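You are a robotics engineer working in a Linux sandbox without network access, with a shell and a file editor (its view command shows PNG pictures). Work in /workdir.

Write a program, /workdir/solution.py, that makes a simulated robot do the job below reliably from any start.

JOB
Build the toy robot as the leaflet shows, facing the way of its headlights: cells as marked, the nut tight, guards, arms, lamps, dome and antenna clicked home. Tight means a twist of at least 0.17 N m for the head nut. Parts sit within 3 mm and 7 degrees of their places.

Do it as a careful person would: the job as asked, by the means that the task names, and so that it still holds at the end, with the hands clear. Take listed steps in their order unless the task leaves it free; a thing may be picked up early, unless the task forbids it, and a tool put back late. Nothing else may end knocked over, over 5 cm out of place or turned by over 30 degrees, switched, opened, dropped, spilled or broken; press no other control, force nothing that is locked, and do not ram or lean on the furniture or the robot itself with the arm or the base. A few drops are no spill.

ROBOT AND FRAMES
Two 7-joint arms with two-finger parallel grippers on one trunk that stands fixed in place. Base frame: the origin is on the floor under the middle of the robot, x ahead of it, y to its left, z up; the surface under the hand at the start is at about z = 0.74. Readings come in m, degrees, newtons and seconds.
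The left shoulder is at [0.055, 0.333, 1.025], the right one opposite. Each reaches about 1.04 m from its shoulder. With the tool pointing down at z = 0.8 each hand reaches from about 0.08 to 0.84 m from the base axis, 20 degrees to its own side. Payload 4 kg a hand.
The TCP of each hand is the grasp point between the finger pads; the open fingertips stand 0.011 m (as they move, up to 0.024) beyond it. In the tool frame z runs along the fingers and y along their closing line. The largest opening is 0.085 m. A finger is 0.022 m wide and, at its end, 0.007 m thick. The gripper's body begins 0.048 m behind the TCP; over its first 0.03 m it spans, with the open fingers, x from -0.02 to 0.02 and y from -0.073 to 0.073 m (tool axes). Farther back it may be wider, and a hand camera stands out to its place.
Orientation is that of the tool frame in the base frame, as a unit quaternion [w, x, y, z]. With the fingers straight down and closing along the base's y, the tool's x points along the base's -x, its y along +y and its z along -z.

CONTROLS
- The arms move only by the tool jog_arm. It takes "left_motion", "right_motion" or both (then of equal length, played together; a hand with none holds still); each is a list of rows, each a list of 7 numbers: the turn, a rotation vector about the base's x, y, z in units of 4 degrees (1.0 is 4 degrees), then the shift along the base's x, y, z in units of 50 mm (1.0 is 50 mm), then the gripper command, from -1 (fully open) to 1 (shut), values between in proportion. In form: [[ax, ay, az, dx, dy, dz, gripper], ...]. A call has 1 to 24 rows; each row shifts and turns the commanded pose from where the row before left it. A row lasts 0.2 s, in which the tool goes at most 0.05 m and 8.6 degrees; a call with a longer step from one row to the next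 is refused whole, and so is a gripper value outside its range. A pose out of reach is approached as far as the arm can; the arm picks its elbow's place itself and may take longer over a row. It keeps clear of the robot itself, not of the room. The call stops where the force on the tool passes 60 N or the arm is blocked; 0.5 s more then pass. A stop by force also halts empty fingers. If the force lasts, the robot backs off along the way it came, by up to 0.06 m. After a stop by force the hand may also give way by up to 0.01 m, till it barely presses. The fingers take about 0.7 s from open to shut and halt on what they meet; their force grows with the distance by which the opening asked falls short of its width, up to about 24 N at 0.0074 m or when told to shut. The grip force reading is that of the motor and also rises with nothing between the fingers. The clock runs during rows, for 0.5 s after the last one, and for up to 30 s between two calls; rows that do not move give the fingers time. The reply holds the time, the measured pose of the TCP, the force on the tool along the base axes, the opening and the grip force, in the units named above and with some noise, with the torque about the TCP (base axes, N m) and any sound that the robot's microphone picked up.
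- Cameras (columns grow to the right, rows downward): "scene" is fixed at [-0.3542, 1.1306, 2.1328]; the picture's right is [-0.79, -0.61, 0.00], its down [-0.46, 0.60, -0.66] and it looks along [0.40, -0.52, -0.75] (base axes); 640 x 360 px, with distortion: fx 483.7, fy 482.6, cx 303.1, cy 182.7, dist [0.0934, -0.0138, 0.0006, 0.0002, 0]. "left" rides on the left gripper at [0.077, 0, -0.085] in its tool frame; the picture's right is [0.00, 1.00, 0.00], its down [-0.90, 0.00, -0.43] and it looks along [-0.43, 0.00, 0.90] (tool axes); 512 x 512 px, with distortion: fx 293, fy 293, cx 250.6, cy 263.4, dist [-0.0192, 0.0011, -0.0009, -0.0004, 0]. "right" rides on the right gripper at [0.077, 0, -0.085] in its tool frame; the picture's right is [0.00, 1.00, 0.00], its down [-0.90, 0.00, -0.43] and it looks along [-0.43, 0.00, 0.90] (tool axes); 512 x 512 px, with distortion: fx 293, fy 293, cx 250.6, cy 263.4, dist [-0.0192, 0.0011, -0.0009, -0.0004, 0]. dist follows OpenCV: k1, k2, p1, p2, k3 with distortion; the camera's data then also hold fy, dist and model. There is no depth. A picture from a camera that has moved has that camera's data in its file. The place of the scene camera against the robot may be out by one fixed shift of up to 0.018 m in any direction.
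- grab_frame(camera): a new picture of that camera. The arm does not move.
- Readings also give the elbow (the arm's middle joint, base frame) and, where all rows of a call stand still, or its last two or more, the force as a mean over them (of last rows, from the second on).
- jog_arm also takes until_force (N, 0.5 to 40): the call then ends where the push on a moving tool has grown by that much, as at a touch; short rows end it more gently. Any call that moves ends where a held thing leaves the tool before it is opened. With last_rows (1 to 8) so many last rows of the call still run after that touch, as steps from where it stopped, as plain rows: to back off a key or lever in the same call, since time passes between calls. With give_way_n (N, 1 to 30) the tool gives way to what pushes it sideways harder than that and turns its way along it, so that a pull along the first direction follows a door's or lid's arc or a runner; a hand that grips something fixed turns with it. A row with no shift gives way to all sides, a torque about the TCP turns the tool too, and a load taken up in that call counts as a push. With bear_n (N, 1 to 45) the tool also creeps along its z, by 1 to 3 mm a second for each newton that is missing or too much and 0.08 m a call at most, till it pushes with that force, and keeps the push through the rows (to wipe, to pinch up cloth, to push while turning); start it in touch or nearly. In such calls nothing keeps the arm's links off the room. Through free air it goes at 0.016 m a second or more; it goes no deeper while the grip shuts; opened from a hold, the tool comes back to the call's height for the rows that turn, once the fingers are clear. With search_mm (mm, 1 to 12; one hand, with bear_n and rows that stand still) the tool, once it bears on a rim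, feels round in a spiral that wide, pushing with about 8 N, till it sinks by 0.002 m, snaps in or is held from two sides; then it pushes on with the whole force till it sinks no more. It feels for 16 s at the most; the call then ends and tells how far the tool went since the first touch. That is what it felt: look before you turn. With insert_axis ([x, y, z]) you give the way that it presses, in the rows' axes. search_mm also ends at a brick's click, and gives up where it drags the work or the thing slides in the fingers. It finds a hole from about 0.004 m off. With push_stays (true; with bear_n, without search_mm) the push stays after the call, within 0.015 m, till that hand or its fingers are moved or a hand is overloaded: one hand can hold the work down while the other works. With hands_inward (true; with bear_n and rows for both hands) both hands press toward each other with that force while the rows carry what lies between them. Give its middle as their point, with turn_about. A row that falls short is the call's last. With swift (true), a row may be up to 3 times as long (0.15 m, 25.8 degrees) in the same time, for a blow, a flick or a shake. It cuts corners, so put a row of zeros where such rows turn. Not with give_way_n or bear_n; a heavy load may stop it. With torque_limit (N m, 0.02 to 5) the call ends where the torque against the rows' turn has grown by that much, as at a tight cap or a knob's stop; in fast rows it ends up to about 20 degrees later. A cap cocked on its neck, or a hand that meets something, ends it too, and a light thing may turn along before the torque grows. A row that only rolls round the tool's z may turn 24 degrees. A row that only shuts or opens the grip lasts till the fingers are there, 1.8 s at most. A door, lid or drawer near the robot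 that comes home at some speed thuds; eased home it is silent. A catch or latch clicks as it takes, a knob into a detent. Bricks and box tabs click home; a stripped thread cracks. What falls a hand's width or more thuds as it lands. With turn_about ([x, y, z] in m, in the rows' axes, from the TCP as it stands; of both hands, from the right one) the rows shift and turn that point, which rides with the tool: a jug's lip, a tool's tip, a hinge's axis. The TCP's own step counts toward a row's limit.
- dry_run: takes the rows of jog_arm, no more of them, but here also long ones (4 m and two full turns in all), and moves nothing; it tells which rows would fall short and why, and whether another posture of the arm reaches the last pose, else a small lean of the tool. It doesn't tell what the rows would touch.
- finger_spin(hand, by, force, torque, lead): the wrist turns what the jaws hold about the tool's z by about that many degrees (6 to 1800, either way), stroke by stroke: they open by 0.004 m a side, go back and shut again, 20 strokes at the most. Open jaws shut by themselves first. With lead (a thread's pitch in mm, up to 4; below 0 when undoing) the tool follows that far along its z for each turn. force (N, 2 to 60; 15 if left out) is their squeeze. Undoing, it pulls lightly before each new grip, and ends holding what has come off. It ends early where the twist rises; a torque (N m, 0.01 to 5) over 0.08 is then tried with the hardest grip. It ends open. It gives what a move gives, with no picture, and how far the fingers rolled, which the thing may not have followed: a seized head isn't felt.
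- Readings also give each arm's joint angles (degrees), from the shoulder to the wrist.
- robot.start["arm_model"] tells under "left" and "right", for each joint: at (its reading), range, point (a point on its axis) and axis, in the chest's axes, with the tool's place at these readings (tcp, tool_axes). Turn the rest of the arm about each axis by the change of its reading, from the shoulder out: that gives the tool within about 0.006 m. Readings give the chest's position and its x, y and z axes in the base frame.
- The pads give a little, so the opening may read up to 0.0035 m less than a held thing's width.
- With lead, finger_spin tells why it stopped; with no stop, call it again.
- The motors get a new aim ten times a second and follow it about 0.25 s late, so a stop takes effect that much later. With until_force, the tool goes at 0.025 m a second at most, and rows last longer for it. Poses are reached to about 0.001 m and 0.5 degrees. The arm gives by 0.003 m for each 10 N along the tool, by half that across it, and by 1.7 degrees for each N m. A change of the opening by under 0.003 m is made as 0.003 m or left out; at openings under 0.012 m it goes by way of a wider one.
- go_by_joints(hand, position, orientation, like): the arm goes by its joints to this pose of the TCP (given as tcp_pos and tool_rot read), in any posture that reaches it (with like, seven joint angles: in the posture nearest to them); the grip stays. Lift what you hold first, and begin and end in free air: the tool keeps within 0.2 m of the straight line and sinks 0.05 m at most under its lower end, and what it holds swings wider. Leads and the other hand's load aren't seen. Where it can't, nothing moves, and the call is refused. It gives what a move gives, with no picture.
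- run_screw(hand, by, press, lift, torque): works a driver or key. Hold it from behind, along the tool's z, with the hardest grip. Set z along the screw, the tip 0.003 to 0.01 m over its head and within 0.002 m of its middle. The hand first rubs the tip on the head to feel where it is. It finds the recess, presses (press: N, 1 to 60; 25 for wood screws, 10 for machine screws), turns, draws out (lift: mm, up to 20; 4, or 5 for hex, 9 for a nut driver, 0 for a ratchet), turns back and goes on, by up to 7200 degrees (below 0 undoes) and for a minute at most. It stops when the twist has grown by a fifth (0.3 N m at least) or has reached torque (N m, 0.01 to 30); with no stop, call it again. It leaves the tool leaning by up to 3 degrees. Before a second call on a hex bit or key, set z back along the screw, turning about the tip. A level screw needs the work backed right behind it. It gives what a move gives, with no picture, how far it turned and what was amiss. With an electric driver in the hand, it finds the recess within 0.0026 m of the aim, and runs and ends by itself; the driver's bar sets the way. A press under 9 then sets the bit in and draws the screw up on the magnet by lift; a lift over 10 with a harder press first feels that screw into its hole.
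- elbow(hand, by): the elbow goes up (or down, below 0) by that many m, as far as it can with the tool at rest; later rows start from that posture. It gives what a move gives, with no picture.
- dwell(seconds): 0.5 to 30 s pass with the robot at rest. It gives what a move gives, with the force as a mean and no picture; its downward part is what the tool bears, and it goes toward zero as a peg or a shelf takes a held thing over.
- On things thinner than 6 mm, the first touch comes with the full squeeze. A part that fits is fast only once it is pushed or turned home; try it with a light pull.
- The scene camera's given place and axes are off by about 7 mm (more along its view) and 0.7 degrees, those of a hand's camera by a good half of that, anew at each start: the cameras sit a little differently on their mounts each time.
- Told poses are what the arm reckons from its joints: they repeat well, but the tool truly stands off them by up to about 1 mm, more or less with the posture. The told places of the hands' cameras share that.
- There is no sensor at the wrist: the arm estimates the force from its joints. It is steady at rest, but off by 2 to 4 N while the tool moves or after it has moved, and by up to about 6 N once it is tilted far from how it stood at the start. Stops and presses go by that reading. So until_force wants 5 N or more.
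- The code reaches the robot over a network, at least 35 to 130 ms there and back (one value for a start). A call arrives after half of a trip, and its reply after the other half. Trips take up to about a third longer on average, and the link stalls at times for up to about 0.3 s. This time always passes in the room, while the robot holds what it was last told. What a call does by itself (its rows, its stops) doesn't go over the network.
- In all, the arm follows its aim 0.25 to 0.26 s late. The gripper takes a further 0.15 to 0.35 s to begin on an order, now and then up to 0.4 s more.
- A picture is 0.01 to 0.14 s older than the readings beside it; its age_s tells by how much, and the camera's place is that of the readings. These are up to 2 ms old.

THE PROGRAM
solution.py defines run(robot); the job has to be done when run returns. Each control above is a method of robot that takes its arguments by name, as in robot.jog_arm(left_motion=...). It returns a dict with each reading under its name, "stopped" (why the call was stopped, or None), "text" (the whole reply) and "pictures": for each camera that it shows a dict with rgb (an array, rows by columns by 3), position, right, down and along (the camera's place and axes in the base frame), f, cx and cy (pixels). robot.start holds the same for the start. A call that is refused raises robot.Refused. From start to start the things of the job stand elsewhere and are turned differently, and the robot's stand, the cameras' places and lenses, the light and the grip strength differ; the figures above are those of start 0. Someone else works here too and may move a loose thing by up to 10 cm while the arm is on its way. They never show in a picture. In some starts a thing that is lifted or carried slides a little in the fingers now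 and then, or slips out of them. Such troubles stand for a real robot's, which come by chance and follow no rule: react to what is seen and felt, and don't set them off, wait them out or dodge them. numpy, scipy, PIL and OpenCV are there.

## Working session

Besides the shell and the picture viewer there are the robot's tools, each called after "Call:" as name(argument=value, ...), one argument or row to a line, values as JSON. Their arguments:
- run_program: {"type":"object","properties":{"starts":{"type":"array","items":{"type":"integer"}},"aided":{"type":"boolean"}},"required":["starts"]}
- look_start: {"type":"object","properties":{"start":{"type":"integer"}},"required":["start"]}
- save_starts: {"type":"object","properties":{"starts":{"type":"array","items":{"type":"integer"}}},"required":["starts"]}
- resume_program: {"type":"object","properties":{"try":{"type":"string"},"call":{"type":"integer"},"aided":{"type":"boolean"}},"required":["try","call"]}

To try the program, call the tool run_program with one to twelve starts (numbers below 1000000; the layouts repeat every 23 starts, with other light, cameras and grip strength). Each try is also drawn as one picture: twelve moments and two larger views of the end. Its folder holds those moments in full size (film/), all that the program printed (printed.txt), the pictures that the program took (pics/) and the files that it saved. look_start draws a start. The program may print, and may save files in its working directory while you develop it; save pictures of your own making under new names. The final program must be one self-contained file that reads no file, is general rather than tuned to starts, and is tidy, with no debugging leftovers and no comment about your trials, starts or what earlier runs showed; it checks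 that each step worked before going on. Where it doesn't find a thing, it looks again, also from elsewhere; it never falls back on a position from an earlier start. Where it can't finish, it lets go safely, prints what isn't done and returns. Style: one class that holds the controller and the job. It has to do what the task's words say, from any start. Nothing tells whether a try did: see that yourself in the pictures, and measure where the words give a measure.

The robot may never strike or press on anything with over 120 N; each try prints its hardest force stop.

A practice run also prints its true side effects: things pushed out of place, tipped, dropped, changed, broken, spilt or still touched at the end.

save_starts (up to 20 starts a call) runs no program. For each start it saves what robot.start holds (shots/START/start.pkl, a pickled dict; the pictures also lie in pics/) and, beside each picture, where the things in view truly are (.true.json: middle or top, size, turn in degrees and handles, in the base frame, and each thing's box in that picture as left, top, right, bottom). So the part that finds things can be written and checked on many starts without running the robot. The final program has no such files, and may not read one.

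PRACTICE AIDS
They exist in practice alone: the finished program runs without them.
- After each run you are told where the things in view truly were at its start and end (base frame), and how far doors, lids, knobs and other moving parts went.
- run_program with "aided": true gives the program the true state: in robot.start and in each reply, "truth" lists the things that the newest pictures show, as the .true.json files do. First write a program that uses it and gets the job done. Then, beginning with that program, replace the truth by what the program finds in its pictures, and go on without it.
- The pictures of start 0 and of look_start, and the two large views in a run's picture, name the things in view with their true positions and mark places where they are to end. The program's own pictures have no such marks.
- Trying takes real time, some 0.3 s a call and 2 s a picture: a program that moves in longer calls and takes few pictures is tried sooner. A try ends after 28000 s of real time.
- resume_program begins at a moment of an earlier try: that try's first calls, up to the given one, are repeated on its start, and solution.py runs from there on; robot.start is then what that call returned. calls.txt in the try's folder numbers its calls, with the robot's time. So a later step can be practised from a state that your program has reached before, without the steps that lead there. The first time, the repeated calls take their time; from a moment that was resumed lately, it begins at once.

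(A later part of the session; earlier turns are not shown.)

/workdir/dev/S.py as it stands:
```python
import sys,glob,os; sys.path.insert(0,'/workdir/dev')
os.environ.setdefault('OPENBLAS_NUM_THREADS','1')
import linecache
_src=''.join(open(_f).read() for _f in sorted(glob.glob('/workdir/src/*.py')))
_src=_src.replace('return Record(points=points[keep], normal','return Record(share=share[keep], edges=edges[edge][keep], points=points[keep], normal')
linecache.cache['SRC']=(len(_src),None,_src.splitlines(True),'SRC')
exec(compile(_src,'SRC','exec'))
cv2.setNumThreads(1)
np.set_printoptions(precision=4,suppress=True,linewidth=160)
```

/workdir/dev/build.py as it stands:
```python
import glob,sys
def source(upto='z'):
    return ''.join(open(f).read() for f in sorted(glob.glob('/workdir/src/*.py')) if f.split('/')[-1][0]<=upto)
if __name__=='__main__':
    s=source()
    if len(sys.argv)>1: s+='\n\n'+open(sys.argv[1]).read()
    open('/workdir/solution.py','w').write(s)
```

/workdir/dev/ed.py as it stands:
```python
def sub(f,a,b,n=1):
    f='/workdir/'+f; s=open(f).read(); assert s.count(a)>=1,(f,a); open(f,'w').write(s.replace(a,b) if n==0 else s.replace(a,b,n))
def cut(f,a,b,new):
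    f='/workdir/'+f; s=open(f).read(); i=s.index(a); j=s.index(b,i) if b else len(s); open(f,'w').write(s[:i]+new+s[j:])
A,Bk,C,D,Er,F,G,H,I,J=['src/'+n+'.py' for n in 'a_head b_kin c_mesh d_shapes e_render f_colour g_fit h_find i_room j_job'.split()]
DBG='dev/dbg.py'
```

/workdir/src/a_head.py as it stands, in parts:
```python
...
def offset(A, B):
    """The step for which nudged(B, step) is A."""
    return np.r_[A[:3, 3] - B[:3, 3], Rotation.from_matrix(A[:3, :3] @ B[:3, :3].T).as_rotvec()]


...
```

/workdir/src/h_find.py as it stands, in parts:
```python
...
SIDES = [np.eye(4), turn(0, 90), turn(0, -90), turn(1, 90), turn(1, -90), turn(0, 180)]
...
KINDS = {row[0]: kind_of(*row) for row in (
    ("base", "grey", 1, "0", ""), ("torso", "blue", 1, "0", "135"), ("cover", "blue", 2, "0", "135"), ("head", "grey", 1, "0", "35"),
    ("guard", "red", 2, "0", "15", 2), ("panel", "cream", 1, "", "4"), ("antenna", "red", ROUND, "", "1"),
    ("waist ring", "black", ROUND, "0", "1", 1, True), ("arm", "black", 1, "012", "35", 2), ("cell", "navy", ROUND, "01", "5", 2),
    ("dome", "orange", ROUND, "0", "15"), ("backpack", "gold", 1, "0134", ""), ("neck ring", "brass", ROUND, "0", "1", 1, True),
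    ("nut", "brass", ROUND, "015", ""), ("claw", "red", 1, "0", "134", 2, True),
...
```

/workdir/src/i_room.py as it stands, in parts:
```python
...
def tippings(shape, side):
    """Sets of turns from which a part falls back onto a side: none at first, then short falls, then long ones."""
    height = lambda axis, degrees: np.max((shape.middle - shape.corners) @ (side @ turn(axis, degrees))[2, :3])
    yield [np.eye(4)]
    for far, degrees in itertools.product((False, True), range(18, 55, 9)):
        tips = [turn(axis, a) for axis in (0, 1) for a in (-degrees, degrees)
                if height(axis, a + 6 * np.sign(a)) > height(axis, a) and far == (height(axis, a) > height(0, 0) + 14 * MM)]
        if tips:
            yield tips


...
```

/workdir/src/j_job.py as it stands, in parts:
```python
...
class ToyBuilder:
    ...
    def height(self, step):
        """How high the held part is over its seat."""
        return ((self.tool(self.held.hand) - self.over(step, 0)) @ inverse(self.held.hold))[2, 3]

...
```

```bash
cd /workdir/dev; cat > e17.py <<'E'
from ed import *
sub(I,"if height(axis, a + 6 * np.sign(a)) > height(axis, a) and far","if height(axis, a + 7 * np.sign(a)) > height(axis, a + 5 * np.sign(a)) and far")
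E
python e17.py; ./py q18.py a > o1.txt & cat > q19.py <<'E'
from S import *
for n,k in KINDS.items():
    print(n,[[(int(np.argmax(np.abs(offset(t,np.eye(4))[3:]))),round(np.degrees(offset(t,np.eye(4))[3:].sum()))) for t in tips] for tips in tippings(k.shape,SIDES[0])][1:])
E
./py q19.py; wait; cat o1.txt; cat ../src/h_find.py
```

```text
base [[(1, -18), (1, 18)], [(0, -18), (0, 18)], [(0, -27), (0, 27), (1, -27), (1, 27)], [(0, -36), (0, 36), (1, -36), (1, 36)], [(0, -45), (0, 45), (1, -45), (1, 45)], [(0, -54), (0, 54), (1, -54), (1, 54)]]
torso [[(0, -18), (0, 18), (1, -18), (1, 18)], [(0, -27), (1, -27), (1, 27)], [(1, -45)], [(0, 27)], [(0, -36), (0, 36)], [(0, -54), (0, 54)]]
cover [[(0, -18), (0, 18), (1, -18), (1, 18)], [(1, -27), (1, 27)], [(0, -27), (0, 27)], [(0, -36), (0, 36), (1, -36), (1, 36)], [(0, -45), (0, 45), (1, -45), (1, 45)], [(0, -54), (0, 54), (1, -54), (1, 54)]]
head [[(0, -18), (0, 18), (1, -18), (1, 18)], [(0, -27), (0, 27), (1, -27), (1, 27)], [(0, -36), (0, 36), (1, -36), (1, 36)], [(1, -45)], [(0, -45), (0, 45)], [(0, -54), (0, 54)]]
guard [[(0, -18), (0, 18)], [(0, -27), (0, 27)], [(0, -36), (0, 36)], [(0, -45), (0, 45)], [(0, -54), (0, 54)], [(1, -18), (1, 18)], [(1, -27), (1, 27)], [(1, -36), (1, 36)], [(1, -45), (1, 45)], [(1, -54), (1, 54)]]
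panel [[(0, -18), (0, 18)], [(0, -27), (0, 27)], [(0, -36), (0, 36)]]
antenna []
waist ring [[(0, -18), (0, 18), (1, -18), (1, 18)], [(0, -27), (0, 27), (1, -27), (1, 27)], [(0, -36), (0, 36), (1, -36), (1, 36)], [(0, -45), (0, 45), (1, -45), (1, 45)], [(0, -54), (0, 54), (1, -54), (1, 54)]]
arm [[(0, -18), (0, 18), (1, -18), (1, 18)], [(0, -27), (0, 27)], [(0, -36), (0, 36)], [(1, -27), (1, 27)], [(1, -36), (1, 36)], [(1, -45), (1, 45)], [(1, -54), (1, 54)]]
cell [[(0, -18), (0, 18), (1, -18), (1, 18)]]
dome [[(0, -18), (0, 18), (1, -18), (1, 18)], [(0, -27), (0, 27), (1, -27), (1, 27)], [(0, -36), (0, 36), (1, -36), (1, 36)], [(0, -45), (0, 45), (1, -45), (1, 45)]]
backpack [[(0, -18), (0, 18), (1, -18)], [(0, -27), (0, 27), (1, -27)]]
neck ring [[(0, -18), (0, 18), (1, -18), (1, 18)], [(0, -27), (0, 27), (1, -27), (1, 27)], [(0, -36), (0, 36), (1, -36), (1, 36)], [(0, -45), (0, 45), (1, -45), (1, 45)], [(0, -54), (0, 54), (1, -54), (1, 54)]]
nut [[(0, -18), (0, 18), (1, -18), (1, 18)], [(0, -27), (0, 27), (1, -27), (1, 27)], [(0, -36), (0, 36), (1, -36), (1, 36)], [(0, -45), (0, 45), (1, -45), (1, 45)], [(0, -54), (0, 54), (1, -54), (1, 54)]]
claw [[(0, -18), (0, 18), (1, -18), (1, 18)], [(0, -27), (0, 27), (1, -27), (1, 27)], [(0, -36), (0, 36), (1, -36), (1, 36)], [(0, -45), (0, 45), (1, -45)], [(0, -54), (0, 54)], [(1, 45)], [(1, -54), (1, 54)]]
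green lamp [[(0, -18), (0, 18), (1, -18), (1, 18)], [(0, -27), (0, 27), (1, -27), (1, 27)], [(0, -36), (0, 36), (1, -36), (1, 36)]]
red lamp [[(0, -18), (0, 18), (1, -18), (1, 18)], [(0, -27), (0, 27), (1, -27), (1, 27)], [(0, -36), (0, 36), (1, -36), (1, 36)]]
[ 0.0255 -0.0001  0.0098] [0.     0.0001 0.0051]
022_start187 #573 up [0. 1. 0.] direct inf | detour 10.3r 9/8 w17 up->[0. 1. 0.] closing 0.00 drop 0 z 11 tip [30. -2. 11.] 49s
022_start187 #573 up [-0.  1.  0.] direct inf | detour 9.9l 23/41 w17 up->[0.   0.45 0.89] closing -0.66 drop 0 z 14 tip [38. -1. 10.] 15s
022_start187 #573 up [-0.  0.  1.] direct 4.8l 8/9 w18 tip [64.  0.  4.] 0s
020_start175 #922 up [ 0.  0. -1.] direct inf | detour 11.8r 46/81 w17 up->[-0.81  0.    0.59] closing 0.00 drop 7 z 51 tip [37. -0. 10.] 6s
020_start175 #922 up [-0. -0.  1.] direct 4.7r 8/9 w18 tip [64.  0.  4.] 0s
020_start175 #1285 up [ 0.1 -0.   1. ] direct inf | detour 10.7r 29/27 w17 up->[0. 0. 1.] closing 0.00 drop 0 z 10 tip [34.  0.  8.] 2s
020_start175 #1285 up [0. 0. 1.] direct 8.0l 17/18 w17 | detour 4.4r 0/0 w17 up->[0. 0. 1.] closing 0.00 drop 0 z 10 tip [27.  0.  6.] 1s
020_start175 #1285 up [0. 0. 1.] direct 3.9l 17/18 w17 tip [40.  0.  8.] 0s


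# ---------------------------------------------------------------- finding things on the bench

SIDES = [np.eye(4), turn(0, 90), turn(0, -90), turn(1, 90), turn(1, -90), turn(0, 180)]
ROUND = 24


def come_to_rest(shape, side):
    """The orientation into which a shape falls from one of its sides."""
    tips = turn(2, np.arange(0, 360, 30)) @ turn(1, 1) @ turn(2, -np.arange(0, 360, 30))
    for _ in range(40):
        tries = np.r_[[side], tips @ side]
        side = tries[np.argmin(np.max(tries[:, 2, :3] @ (shape.middle - shape.corners).T, axis=1) + 3e-5 * (np.arange(13) > 0))]
    return side


def kind_of(name, key, spins, common, rare, count=1, reversible=False):
    """A part's telling material, how many turns about z leave it the same, which of the SIDES it often lies on and
    which after a fall, and whether it is the same upside down."""
    shape = SHAPES[name]
    rests = [come_to_rest(shape, SIDES[int(k)]) for k in common + rare]
    return Record(name=name, shape=shape, key=MATERIAL[key], spins=spins, count=count, sides=rests, common=rests[:len(common)] or rests,
                  reversal=shift(2 * shape.centre[2] * UP) @ SIDES[5] if reversible else np.eye(4))


KINDS = {row[0]: kind_of(*row) for row in (
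    ("base", "grey", 1, "0", ""), ("torso", "blue", 1, "0", "135"), ("cover", "blue", 2, "0", "135"), ("head", "grey", 1, "0", "35"),
    ("guard", "red", 2, "0", "15", 2), ("panel", "cream", 1, "", "4"), ("antenna", "red", ROUND, "", "1"),
    ("waist ring", "black", ROUND, "0", "1", 1, True), ("arm", "black", 1, "012", "35", 2), ("cell", "navy", ROUND, "01", "5", 2),
    ("dome", "orange", ROUND, "0", "15"), ("backpack", "gold", 1, "0134", ""), ("neck ring", "brass", ROUND, "0", "1", 1, True),
    ("nut", "brass", ROUND, "015", ""), ("claw", "red", 1, "0", "134", 2, True),
    ("green lamp", "green", ROUND, "01", ""), ("red lamp", "red", ROUND, "01", ""))}
# Turns that leave a part's outline the same, but not its face.
TWINS = {**dict.fromkeys(("base", "torso", "head", "panel"), turn(2, 180)), "backpack": shift(0, 0, 0.05) @ turn(0, 180)}
PANEL_TURNS = shift(27.15 * MM * UP) @ turn(0, np.arange(0, 360, 90)) @ shift(-27.15 * MM * UP)
HOMES = {"panel": shift(np.r_[PANEL_SLOT, 0] * MM) @ turn(2, 180), "antenna": shift(np.r_[ANTENNA_BLOCK, 0] * MM)}
BENCH = np.array([(-0.183, -0.61), (0.34, 0.58)])


def lookup(view, points, table):
    """The entries of a picture-sized table under world points; zero out of view."""
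    pixels, depth = project(view, points)
    pixels[depth < 0.02] = -9
    return cv2.remap(table, np.clip(pixels, -9, 999).astype(np.float32), None, cv2.INTER_NEAREST)


def uncovered(view, bodies):
    """The pixels that show neither the fingers nor one of the bodies."""
    size = view.image.shape[1::-1]
    free = render(view, list(bodies) + [(view.fingers, view.tool)], np.r_[0, 0, size], 2).face < 0
    return cv2.erode(cv2.resize(free.astype(np.float32), size, interpolation=cv2.INTER_NEAREST), np.ones((3, 3)))


def inland(mat, points):
    """How far points are within the part of the table where things may lie."""
    local = moved(inverse(mat), points)[..., :2]
    return np.minimum(local - BENCH[0], BENCH[1] - local).min(-1)


def on_bench(view, mat):
    size = view.image.shape[1::-1]
    pixels = np.stack(np.meshgrid(np.arange(1.5, size[0], 4), np.arange(1.5, size[1], 4)), axis=-1)
    return cv2.resize(np.float32(inland(mat, at_height(view, pixels, TABLE_TOP)) > 0), size)


def best_border(views, places, inside, outside):
    """The place that has wood on the outside of a border and none on its inside."""
    score = np.zeros(len(places))
    for view in views:
        wood = (cv2.blur(COLOUR_FITS[view.tones, MATERIAL["wood"]], (3, 3)) + 1) * uncovered(view, [])
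        for k in range(0, len(places), 4000):
            within, beyond = (lookup(view, moved(places[k:k + 4000], side), wood) for side in (inside, outside))
            score[k:k + 4000] += np.sum((beyond - within) * (within * beyond > 0), axis=1)
    return places[np.argmax(score)]


def grid_of(xs, ys, z, yaws):
    x, y, yaw = np.reshape(np.meshgrid(xs, ys, yaws), (3, -1))
    places = turn(2, yaw)
    places[:, :3, 3] = np.c_[x, y, np.full(len(x), z)]
    return places


def border(half_x, half_y, count):
    """Points along a rectangle's four sides."""
    corners = oblong(half_x, half_y)
    points = np.linspace(corners, np.roll(corners, -1, axis=0), count + 2)[1:-1].reshape(-1, 2)
    return np.c_[points, np.zeros(len(points))] * MM


def find_mat(views):
    places = grid_of(np.arange(0.3, 0.68, 0.008), np.arange(-0.14, 0.26, 0.008), MAT_TOP, (-3, -1.5, 0, 1.5, 3))
    guess = best_border(views, places, border(131, 421, 12), border(149, 439, 12))
    return fit(MAT, guess, certainty((0.01, 0.01, 1e-4), (0.02, 0.02, 2)), views, [], (8, 4, 2))


def find_leaflet(views, mat):
    card = turn(1, -65) @ shift(0.15, 0, 0)
    inside, outside = (moved(card, border(150 + d, 220 + d, 8)) for d in (-12, 12))
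    places = mat @ grid_of(np.arange(0.1, 0.46, 0.012), np.arange(-0.5, 0.5, 0.012), TABLE_TOP - MAT_TOP, np.arange(-42, 43, 4))
    guess = best_border(views, places, inside, outside)
    return fit(LEAFLET, guess, certainty((0.01, 0.01, 0.001), (0.1, 0.1, 3)), views, [], (8, 5, 3))


def floor_under(mat, points):
    local = moved(inverse(mat), points)
    return np.where(np.all(np.abs(local[..., :2]) < np.multiply(MAT_HALF, MM), axis=-1), MAT_TOP, TABLE_TOP)


def standing(shape, orientation, spot):
    """A shape in the given orientation with its middle over a spot and its lowest point on it."""
    R = orientation[:3, :3]
    return pose(spot - np.r_[(R @ shape.middle)[:2], np.min(shape.corners @ R[2])], R)


def settled(shape, T, mat):
    """The pose in which a part comes to rest below T, and how sure that makes it; over the mat's edge it tips."""
    middle = moved(T, shape.middle)
    local = moved(inverse(mat), middle)
    beyond = np.abs(local[:2]) - np.multiply(MAT_HALF, MM)
    edge = mat @ turn(2, 90 * np.argmax(beyond) + 180 * (local[np.argmax(beyond)] < 0))
    stance = 0.06 if shape.radius > 0.1 else 2 * MM  # the toy tips as soon as one of its tracks is off
    tips = np.arange(0, 33, 2) if -stance < beyond.max() < shape.radius else np.zeros(1)
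    tipped = shift(middle) @ edge @ turn(1, tips) @ inverse(edge)
    tipped[:, :3, 3] = middle
    tipped = tipped @ shift(-middle) @ T
    points = moved(tipped, shape.cloud)
    lift = np.max(floor_under(mat, points) - points[..., 2], axis=1)
    best = np.argmin(lift + 1e-5 * tips)
    level = np.ptp(floor_under(mat, points[best] + 2 * MM * np.sign(points[best] - middle))) == 0
    prior = certainty((0.01, 0.01, 3e-4), (1.0, 1.0, 20)) if level else certainty((0.01, 0.01, 0.003), (4, 10, 20), edge)
    return shift(0, 0, lift[best]) @ tipped[best], prior


def footing(T, mat, metres, degrees, play=1.0):
    """The toy's pose at the place of T, where it leans only if a track is beside the mat, and how sure that is."""
    rest = settled(SHAPES["base"], pose(T[:3, 3], turn(2, heading(T))), mat)[0]
    if angle(rest[:3, 2], UP) > 1:
        rest, play = T if angle(T[:3, 2], rest[:3, 2]) < 2 else rest, 5.0
    return rest, certainty((metres, metres, 0.7 * MM * play), (0.15 * play, 0.15 * play, degrees))


def stand_of(kind, mat):
    """A list with a part's pose in its stand, if it has one."""
    return [mat @ HOMES[kind.name]] if kind.name in HOMES else []


def hot_spots(kind, views, mat):
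    """Places on the bench that show a part's telling colour, the likeliest first."""
    shape, step = kind.shape, 4 * MM
    x, y = np.meshgrid(*[np.arange(*ends, step) for ends in BENCH.T])
    points = moved(mat, np.stack([x, y, np.full(x.shape, min(abs(shape.middle[2]), 0.03) + 2 * MM)], axis=-1))
    heat = sum(lookup(v, points, np.maximum(COLOUR_ODDS[v.tones, kind.key] - 1, 0) * v.free) for v in views)
    heat = heat / np.maximum(sum(lookup(v, points, v.free) for v in views), 1)
    size = min(shape.radius, 0.06) / step
    heat = cv2.GaussianBlur(heat, (0, 0), 0.45 * size)
    peaks = (heat == ndimage.maximum_filter(heat, int(1.5 * size))) & (heat > 0.08 * heat.max() + 0.01)
    return points[peaks][np.argsort(-heat[peaks])]


def guesses_at(kind, spot, views, mat, sides):
    """A part on each side and in each heading, slid about a spot to where its colours suit best; best first."""
    shape = kind.shape
    size = min(shape.radius, 0.075)
    scale, half, slide = size / 15, 22, 12
    offsets = np.moveaxis(np.mgrid[-half - slide:half + slide + 1, -half - slide:half + slide + 1], 0, -1)
    points = spot + scale * np.stack([offsets[..., 1], -offsets[..., 0], 0 * offsets[..., 0]], axis=-1)
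    merit = lambda v: lookup(v, points[half:-half, half:-half], v.free).mean() / np.linalg.norm(v.camera[:3, 3] - spot) ** 2
    layers = []
    for view in sorted(views, key=merit)[-2:]:
        eye = view.camera[:3, 3]
        overhead = Record(camera=pose(eye, turn(0, 180)), focal=np.full(2, (eye[2] - spot[2]) / scale),
                          centre=half + (eye - spot)[:2] * (1, -1) / scale)
        odds = {m: lookup(view, points, COLOUR_ODDS[view.tones, m] * view.free) for m in np.unique(shape.materials)}
        layers.append((overhead, odds))
    guesses = []
    for side in sides:
        for yaw in np.arange(0, 360 / (kind.spins if abs(side[2, 2]) > 0.9 else 1), 15):
            T = standing(shape, turn(2, yaw) @ side, np.r_[spot[:2], floor_under(mat, spot)])
            score = 0
            for overhead, odds in layers:
                drawn = render(overhead, [(shape, T)], np.array([0, 0, 2 * half + 1, 2 * half + 1]))
                materials = drawn.materials[drawn.face]
                score = score + sum(cv2.matchTemplate(odds[m], np.float32(materials == m), cv2.TM_CCORR) for m in odds)
            row, column = np.unravel_index(np.argmax(score), score.shape)
            guesses.append((score.max(), shift((column - slide) * scale, (slide - row) * scale, 0) @ T))
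    return [T for _, T in sorted(guesses, key=lambda guess: -guess[0])]


def difference(kind, A, B):
    """The angle between two poses of a part, where turns that leave it the same don't count."""
    spins = kind.spins
    if spins == ROUND:
        return angle(A[:3, 2], B[:3, 2])
    return min(apart(A @ turn(2, 360 * k / spins), B)[1] for k in range(spins))


def contrast(views, shape, T, rivals, bodies):
    """The colour evidence for and against a shape at T, from the pixels that would differ with the rivals in its stead."""
    gains = [np.zeros(0)]
    for view in views:
        box = window(view, shape, T, 4)
        if box is not None:
            others = bystanders(view, shape, T, bodies) + [(view.fingers, view.tool)]
            this, that = (drawn.materials[drawn.face] for drawn in (render(view, some + others, box) for some in ([(shape, T)], rivals)))
            patch = np.s_[box[1]:box[3], box[0]:box[2]]
            differ = ndimage.binary_erosion(this != that, np.ones((2, 2))) & (view.image[patch].max(2) < 250)
            fits = COLOUR_FITS[view.tones[patch][differ]]
            fits[:, MATERIAL["other"]] = np.maximum(fits[:, MATERIAL["mat"]], fits[:, MATERIAL["wood"]])
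            gains.append(fits[np.arange(len(fits)), this[differ]] - fits[np.arange(len(fits)), that[differ]])
    gains = np.concatenate(gains)
    return gains[gains > 0].sum(), -gains[gains < 0].sum()


def judged(shape, guess, prior, views, bodies, reaches=(7, 4, 2.5, 1.5), start=None):
    """A fit with its colour evidence, its score in log odds, and its merit, which is near 1 for a true find."""
    found = fit(shape, guess, prior, views, bodies, reaches, start)
    pro, contra = contrast(found.views, shape, found.T, [], bodies)
    strayed = offset(found.T, guess)
    found.share, found.evidence = (pro + 1) / (pro + contra + 2), pro + contra
    found.score = found.support + 0.15 * (pro - contra) - strayed @ prior @ strayed / 2
    found.merit = (found.match + found.share) / 1.2 - 0.5
    return found


def lead_of(best, rivals):
    """How far a score is ahead of its rivals, in units of what chance makes of it; it is plain beyond 1."""
    return (best.score - max(rival.score for rival in rivals)) / np.sqrt(2 * abs(best.score) + 20)


def socket_proof(T, views):
    """Evidence that the backpack's socket, a dark spot, is at the end where T has it."""
    total = 0.0
    for view, (sign, end) in itertools.product(views, ((1, T), (-1, T @ TWINS["backpack"]))):
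        spots = moved(end, np.c_[np.r_[circle(1.5, 6), np.zeros((1, 2)), circle(6.5, 8)], np.full(15, 50)] * MM)
        to_eye = view.camera[:3, 3] - spots[6]
        size = view.focal[0] * 6.4 * MM * (end[:3, 2] @ to_eye) / (to_eye @ to_eye)
        grey = lookup(view, spots[None], np.float32(view.image.sum(2)) * view.free)[0]
        if size > 2 and grey.min() > 0:
            total += sign * np.clip(0.78 - grey[:7].min() / np.median(grey[7:]), -0.2, 0.3) * (size - 2) * 2
    return total


def twin_proof(kind, T, views, bodies):
    """Evidence that a part is as at T, not as its twin; it is plain beyond 1 or -1."""
    if kind.name == "backpack":
        return socket_proof(T, views)
    return np.subtract(*contrast(views, kind.shape, T, [(kind.shape, T @ TWINS[kind.name])], bodies)) / 150


def identify(kind, spot, views, bodies, mat, sides, known=()):
    """The pose at a spot that the views bear out best, with its lead; their free pixels must be marked."""
    twin = TWINS.get(kind.name, kind.reversal)
    differs = lambda A, B: min(difference(kind, A, B), difference(kind, A @ twin, B)) > 30
    homes = [home for home in stand_of(kind, mat) if np.linalg.norm((home[:3, 3] - spot)[:2]) < 0.03]
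    stood = lambda T: (pose(np.r_[T[:2, 3], MAT_TOP], T), certainty((0.002, 0.002, 0.0006), (3, 3, 2)))
    judge = lambda T: judged(kind.shape, *(stood(T) if homes and T[2, 2] > 0.9 else settled(kind.shape, T, mat)), views, bodies)
    guesses, rivals = guesses_at(kind, spot, views, mat, sides), []
    for k, T in enumerate(guesses):
        new_side = all(angle(T[2, :3], other[2, :3]) > 30 for other in rivals)
        if all(differs(T, other) for other in rivals) and (new_side or len(rivals) < 4 and k < 40):
            rivals.append(T)
    fits = [judge(T) for T in [*known, *homes, *rivals]]
    best = max(fits, key=lambda found: found.score)
    pivot = shift(moved(best.T, kind.shape.centre))
    fits += [judge(pivot @ turn(2, yaw) @ inverse(pivot) @ best.T) for yaw in (0, -12, 12, 180)]
    best = max(fits, key=lambda found: found.score)
    lead = lead_of(best, [Record(score=0)] + [found for found in fits if differs(found.T, best.T)])
    if kind.name in TWINS:
        proof = twin_proof(kind, best.T, best.views, bodies)
        best, lead = judge(best.T @ twin) if proof < 0 else best, min(lead, abs(proof))
    elif best.T[2, 2] < -0.5:
        best.T = best.T @ twin
    best.lead = lead
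    return best


def in_fingers(shape, hold, width, view, bodies, doubt):
    """The pose of a held part that a view bears out best. It may have slid; the farther it would have swung, the
    poorer the fit must be, and the plainer the lead."""
    local = moved(inverse(hold), shape.cloud)
    outside = np.maximum(np.abs(local[:, ::2] - (0, finger_tip(width) - 18 * MM)) - (11 * MM, 18 * MM), 0).sum(1)
    gap = outside - np.abs(local[:, 1])
    pivot = view.tool @ shift(local[gap < gap.min() + 1.5 * MM].mean(0) * (1, 0, 1))
    guess = view.tool @ inverse(hold)
    lever, fall = pivot[:3, 3] - guess[:3, 3], np.degrees(np.arctan2(-view.tool[2, 0], -view.tool[2, 2]))

    def tried(across, along, swung, swings, slides, ways=(0,)):
        fits = []
        for way, swing, slide in itertools.product(ways, swings, slides):
            frame = pivot @ turn(1, way)
            start = frame @ shift(slide * MM * UP) @ turn(1, swing) @ inverse(frame) @ guess
            prior = certainty((across * MM, 0.25 * MM, along * MM), (1, swung, 1), frame, lever)
            fits.append(judged(shape, guess, prior, [view], bodies, start=start))
        return max(fits, key=lambda found: found.score)

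    best = tried(0.8, 1.0, 2, (0,), (0,))
    for good, lead, *search_for in ((np.inf, 0.6, 1.0, 4, 2.5, (0,), (-4, 0, 4, 8), (0, fall)[:1 + (abs(fall) > 15)]),
                                    (np.inf if doubt else 0.85, 1.0, 3, 4, 12, (0, -8, 8, -18, 18), (0, -4, 5)),
                                    (0.7, 2.5, 4, 5, 40, (-30, 30, -45, 45, -62, 62, -80, 80), (0, -4, 5))):
        if best.merit < good and lead_of(other := tried(*search_for), [best]) > lead:
            best = other
    return best


def pushed_toy(shape, T, mat, views, bodies):
    """The best fit of the toy where it may have been pushed a little from T."""
    guess, prior = footing(T, mat, 0.007, 5)
    return max((judged(shape, guess, prior, views, bodies, (10, 6, 3, 2, 1.5), nudged(T, np.r_[xy, 0, 0, 0, yaw]))
                for xy in circle(5 * MM, 4) for yaw in (-0.045, 0.045)), key=lambda found: found.score)


def on_seat(shape, seat, depth, play, views, bodies):
    """The pose at or over a seat that the views bear out best, whether that is home, and the lead of that answer."""
    fits = []
    for up in np.r_[np.arange(0, min(depth + 3 * MM, 0.024), 4 * MM), np.arange(0.024, depth + 3 * MM, 7 * MM)]:
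        if up < 0.024 or max(found.merit for found in fits) < 0.85:
            fits.append(judged(shape, shift(up * UP) @ seat, certainty((0.0007, 0.0007, 0.002), (2, 2, 3)), views, bodies, (4, 2.5, 1.5)))
            fits[-1].home = np.all(np.less(apart(fits[-1].T, seat), (play, 5)))
    best = max(fits, key=lambda found: found.score)
    best.lead = lead_of(best, [Record(score=0)] + [found for found in fits if found.home != best.home])
    return best


def mark_free(views, bodies, mat):
    for view in views:
        view.free = uncovered(view, bodies) * on_bench(view, mat)


def search(kind, views, bodies, mat, sides):
    """The best find of a part anywhere on the bench, among what the bodies leave uncovered."""
    mark_free(views, bodies, mat)
    best = Record(merit=0, lead=0)
    for spot in [home[:3, 3] for home in stand_of(kind, mat)] + list(hot_spots(kind, views, mat)[:5]):
        found = identify(kind, spot, views, bodies, mat, sides)
        if found.score > 0 and inland(mat, moved(found.T, kind.shape.middle)) > 0:
            found.merit -= 0.5 * np.exp(-found.score / 100) * (kind.name == "panel")  # the bare mat has its colour, too
            best = max(best, found, key=lambda found: found.merit)
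        if best.merit > 0.85 or best.merit > 0.6 and kind.name in HOMES and best.T[2, 2] > 0.9:
            break
    return best
```

```bash
cd /workdir/dev; python build.py dbg.py; python lint.py | tail -8
```

```text
unused local rest in lambda
unused local view in hand_over
unused globals ['kind_of', 'run']
classes ['ToyBuilder']
unused method __init__
fields never read ['box', 'step']
self attrs never set []
longest line 145 lines 2417
```

Call:
resume_program(
  try="022_start187",
  call=573,
)

```text
start 187: the program ran to its end; ended at 1316 s after 114 calls; force stops 0; side effects: none; picture: runs/023_start187/film.png
truly, at the start (base frame, m): robot drive base middle [0.633, 0.058, 0.857], turned 92.0 degrees; round cell middle [0.369, 0.329, 0.753], turned -86.0 degrees; round cell middle [0.618, 0.363, 0.761], turned -178.0 degrees; battery cover middle [0.445, 0.442, 0.763], turned -60.0 degrees; waist ring middle [0.567, 0.427, 0.755], turned -148.0 degrees; robot torso middle [0.637, 0.248, 0.782], turned 176.0 degrees; chest panel middle [0.423, 0.15, 0.775], turned -90.0 degrees; robot backpack middle [0.588, -0.262, 0.773], turned 104.0 degrees; neck ring middle [0.431, 0.329, 0.754], turned 12.0 degrees; robot head middle [0.51, 0.192, 0.77], turned -117.0 degrees; robot claw middle [0.395, 0.052, 0.754], turned -148.0 degrees; robot claw middle [0.37, -0.197, 0.746], turned -157.0 degrees; track guard middle [0.588, -0.14, 0.754], turned -90.0 degrees; track guard middle [0.588, -0.2, 0.754], turned -90.0 degrees; head nut middle [0.451, -0.043, 0.757], turned 25.0 degrees; robot arm middle [0.693, -0.368, 0.75], turned 100.0 degrees
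truly, at the end (base frame, m): robot drive base middle [0.634, 0.058, 0.857], turned 92.0 degrees; battery cover middle [0.633, 0.058, 0.805], turned 92.0 degrees; robot torso middle [0.634, 0.058, 0.874], turned 92.0 degrees; robot backpack middle [0.596, 0.057, 0.877], turned 92.0 degrees; robot head middle [0.634, 0.058, 0.942], turned 92.0 degrees; robot claw middle [0.395, 0.052, 0.754], turned -148.0 degrees; robot claw middle [0.37, -0.197, 0.746], turned -157.0 degrees; track guard middle [0.632, 0.115, 0.795], turned 92.0 degrees; track guard middle [0.635, 0.001, 0.795], turned 92.0 degrees; head nut middle [0.634, 0.058, 0.967], turned 20.0 degrees; robot arm middle [0.666, 0.007, 0.896], turned 92.0 degrees; red ear lamp middle [0.369, 0.203, 0.747], turned 86.0 degrees; robot arm middle [0.663, 0.111, 0.896], turned 92.0 degrees; green ear lamp middle [0.687, -0.175, 0.747], turned 132.0 degrees; head dome middle [0.662, -0.257, 0.765], turned -132.0 degrees; robot antenna middle [0.458, -0.395, 0.794], turned -90.0 degrees
EXC right arm TimeoutError('test done')
t=1316 cpu=72
```

```bash
cd /workdir/dev; cut -c1-200 ../runs/023_start187/log.txt | head -50
```

```text
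resumed from (np.float64(0.001999999999998181), '/workdir/runs/022_start187/state_0573.pkl')
== right arm  #573 t=1107 cpu=3 mb=164
  take arm right cost 10.3 lean 9/9 open 22 at [ 0.69 -0.4   0.75] up 90->90 tip [30. -2. 11.]
    v73 inspect [-0.3 0.9 0.8 | -2.5 -0.0 -1.0] m=1.05 lead 3.6 plain 
  taken w=17.5/16.9
  SET DOWN arm [ 0.47 -0.09  0.76]
    v74 held [0.4 -0.3 0.1 | -0.3 0.2 0.2] m=0.86 n=123
    v75 inspect [-0.6 0.2 0.6 | -2.1 -0.7 0.0] m=1.06 lead 3.7 plain 
  take arm left cost 10.1 lean 23/42 open 22 at [ 0.47 -0.09  0.76] up 90->27 tip [30. -1. 10.]
    v76 inspect [-0.4 -0.6 -0.0 | 0.1 -0.2 0.2] m=1.03 lead 2.9 4.6 plain 
  taken w=17.9/16.9
  SET DOWN arm [0.56 0.21 0.75]
    v77 held [-0.6 -0.4 -0.2 | 1.1 -0.4 -0.5] m=1.04 n=138
    v78 inspect [-4.8 -4.3 0.1 | 0.4 -0.7 -0.9] m=1.07 lead 4.1 plain 
  take arm left cost 4.8 lean 9/9 open 29 at [0.56 0.21 0.75] up 1->0 tip [64.  0.  4.]
    v79 inspect [-0.1 -0.4 -0.0 | -0.2 0.1 0.2] m=1.13 lead 3.4 4.9 plain 
  taken w=17.9/17.8
    v80 held [-0.3 -0.0 -0.6 | -0.5 -0.3 0.2] m=0.98 n=187
    v80 toy [0.8 -0.7 0.6 | -0.0 0.1 0.1] m=0.84 parent [-0.3 -0.1 0.2 | -0.2 0.5 -0.2] m=0.67
    v81 held [-0.0 0.0 0.0 | -0.4 -0.0 0.0] m=1.04 n=164
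    v81 toy [0.0 -0.0 -0.1 | 0.0 -0.1 -0.1] m=0.77 parent [0.2 0.2 -0.2 | 0.2 -0.2 -0.1] m=0.49
    v82 held [0.1 -0.1 -0.2 | 0.6 0.3 -0.1] m=1.00 n=177
    v82 toy [0.2 -0.2 0.1 | -0.0 0.0 -0.2] m=0.79 parent [-0.1 0.1 -0.1 | 0.0 0.0 0.1] m=0.55
  lowered to 1.1 peck [0. 0. 0.] F [-0.3 -0.7  3.9]
    v83 toy [-0.1 0.1 -0.0 | 0.0 0.0 0.2] m=0.81 parent [-0.0 -0.0 -0.2 | -0.1 -0.0 -0.0] m=0.48
  v83 CHECK right arm home=True fast=False [-0.2 0.1 1.9 | -0.2 3.6 0.1] m=1.01 lead 3.1 ev 4068
  PRESS
    v84 toy [-0.2 0.8 -0.0 | 0.1 -0.2 -0.0] m=0.96 parent [0.2 -0.1 -0.2 | 0.0 0.3 -0.6] m=0.83
      #684 t=1313 jog_arm {'bear_n': 24}  F=[-5.   0.5 22.9] z=928.8 w=0.0 | heard: snap
  pressed True left cost 2.5 lean 0
    v85 toy [-0.0 -0.2 0.2 | -0.1 0.1 0.0] m=0.95 parent [-0.0 -0.0 -0.1 | -0.2 -0.1 -0.0] m=0.72
  v85 CHECK right arm home=True fast=True [0.1 -0.3 0.6 | 0.6 0.7 1.0] m=0.85 lead 6.6 ev 1960
Traceback (most recent call last):
  File "solution.py", line 2582, in run
    try: left = B.build(); print('LEFT', left)
                ~~~~~~~^^
  File "solution.py", line 2405, in build
    while remaining and self.persist(remaining[0].label, self.mount, remaining[0]):
                        ~~~~~~~~~~~~^^^^^^^^^^^^^^^^^^^^^^^^^^^^^^^^^^^^^^^^^^^^^^
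  File "solution.py", line 2508, in persist
    self.resumed = None; super().persist(label, *a); raise TimeoutError('test done')
                                                     ^^^^^^^^^^^^^^^^^^^^^^^^^^^^^^^
TimeoutError: test done

== end t=1316
```

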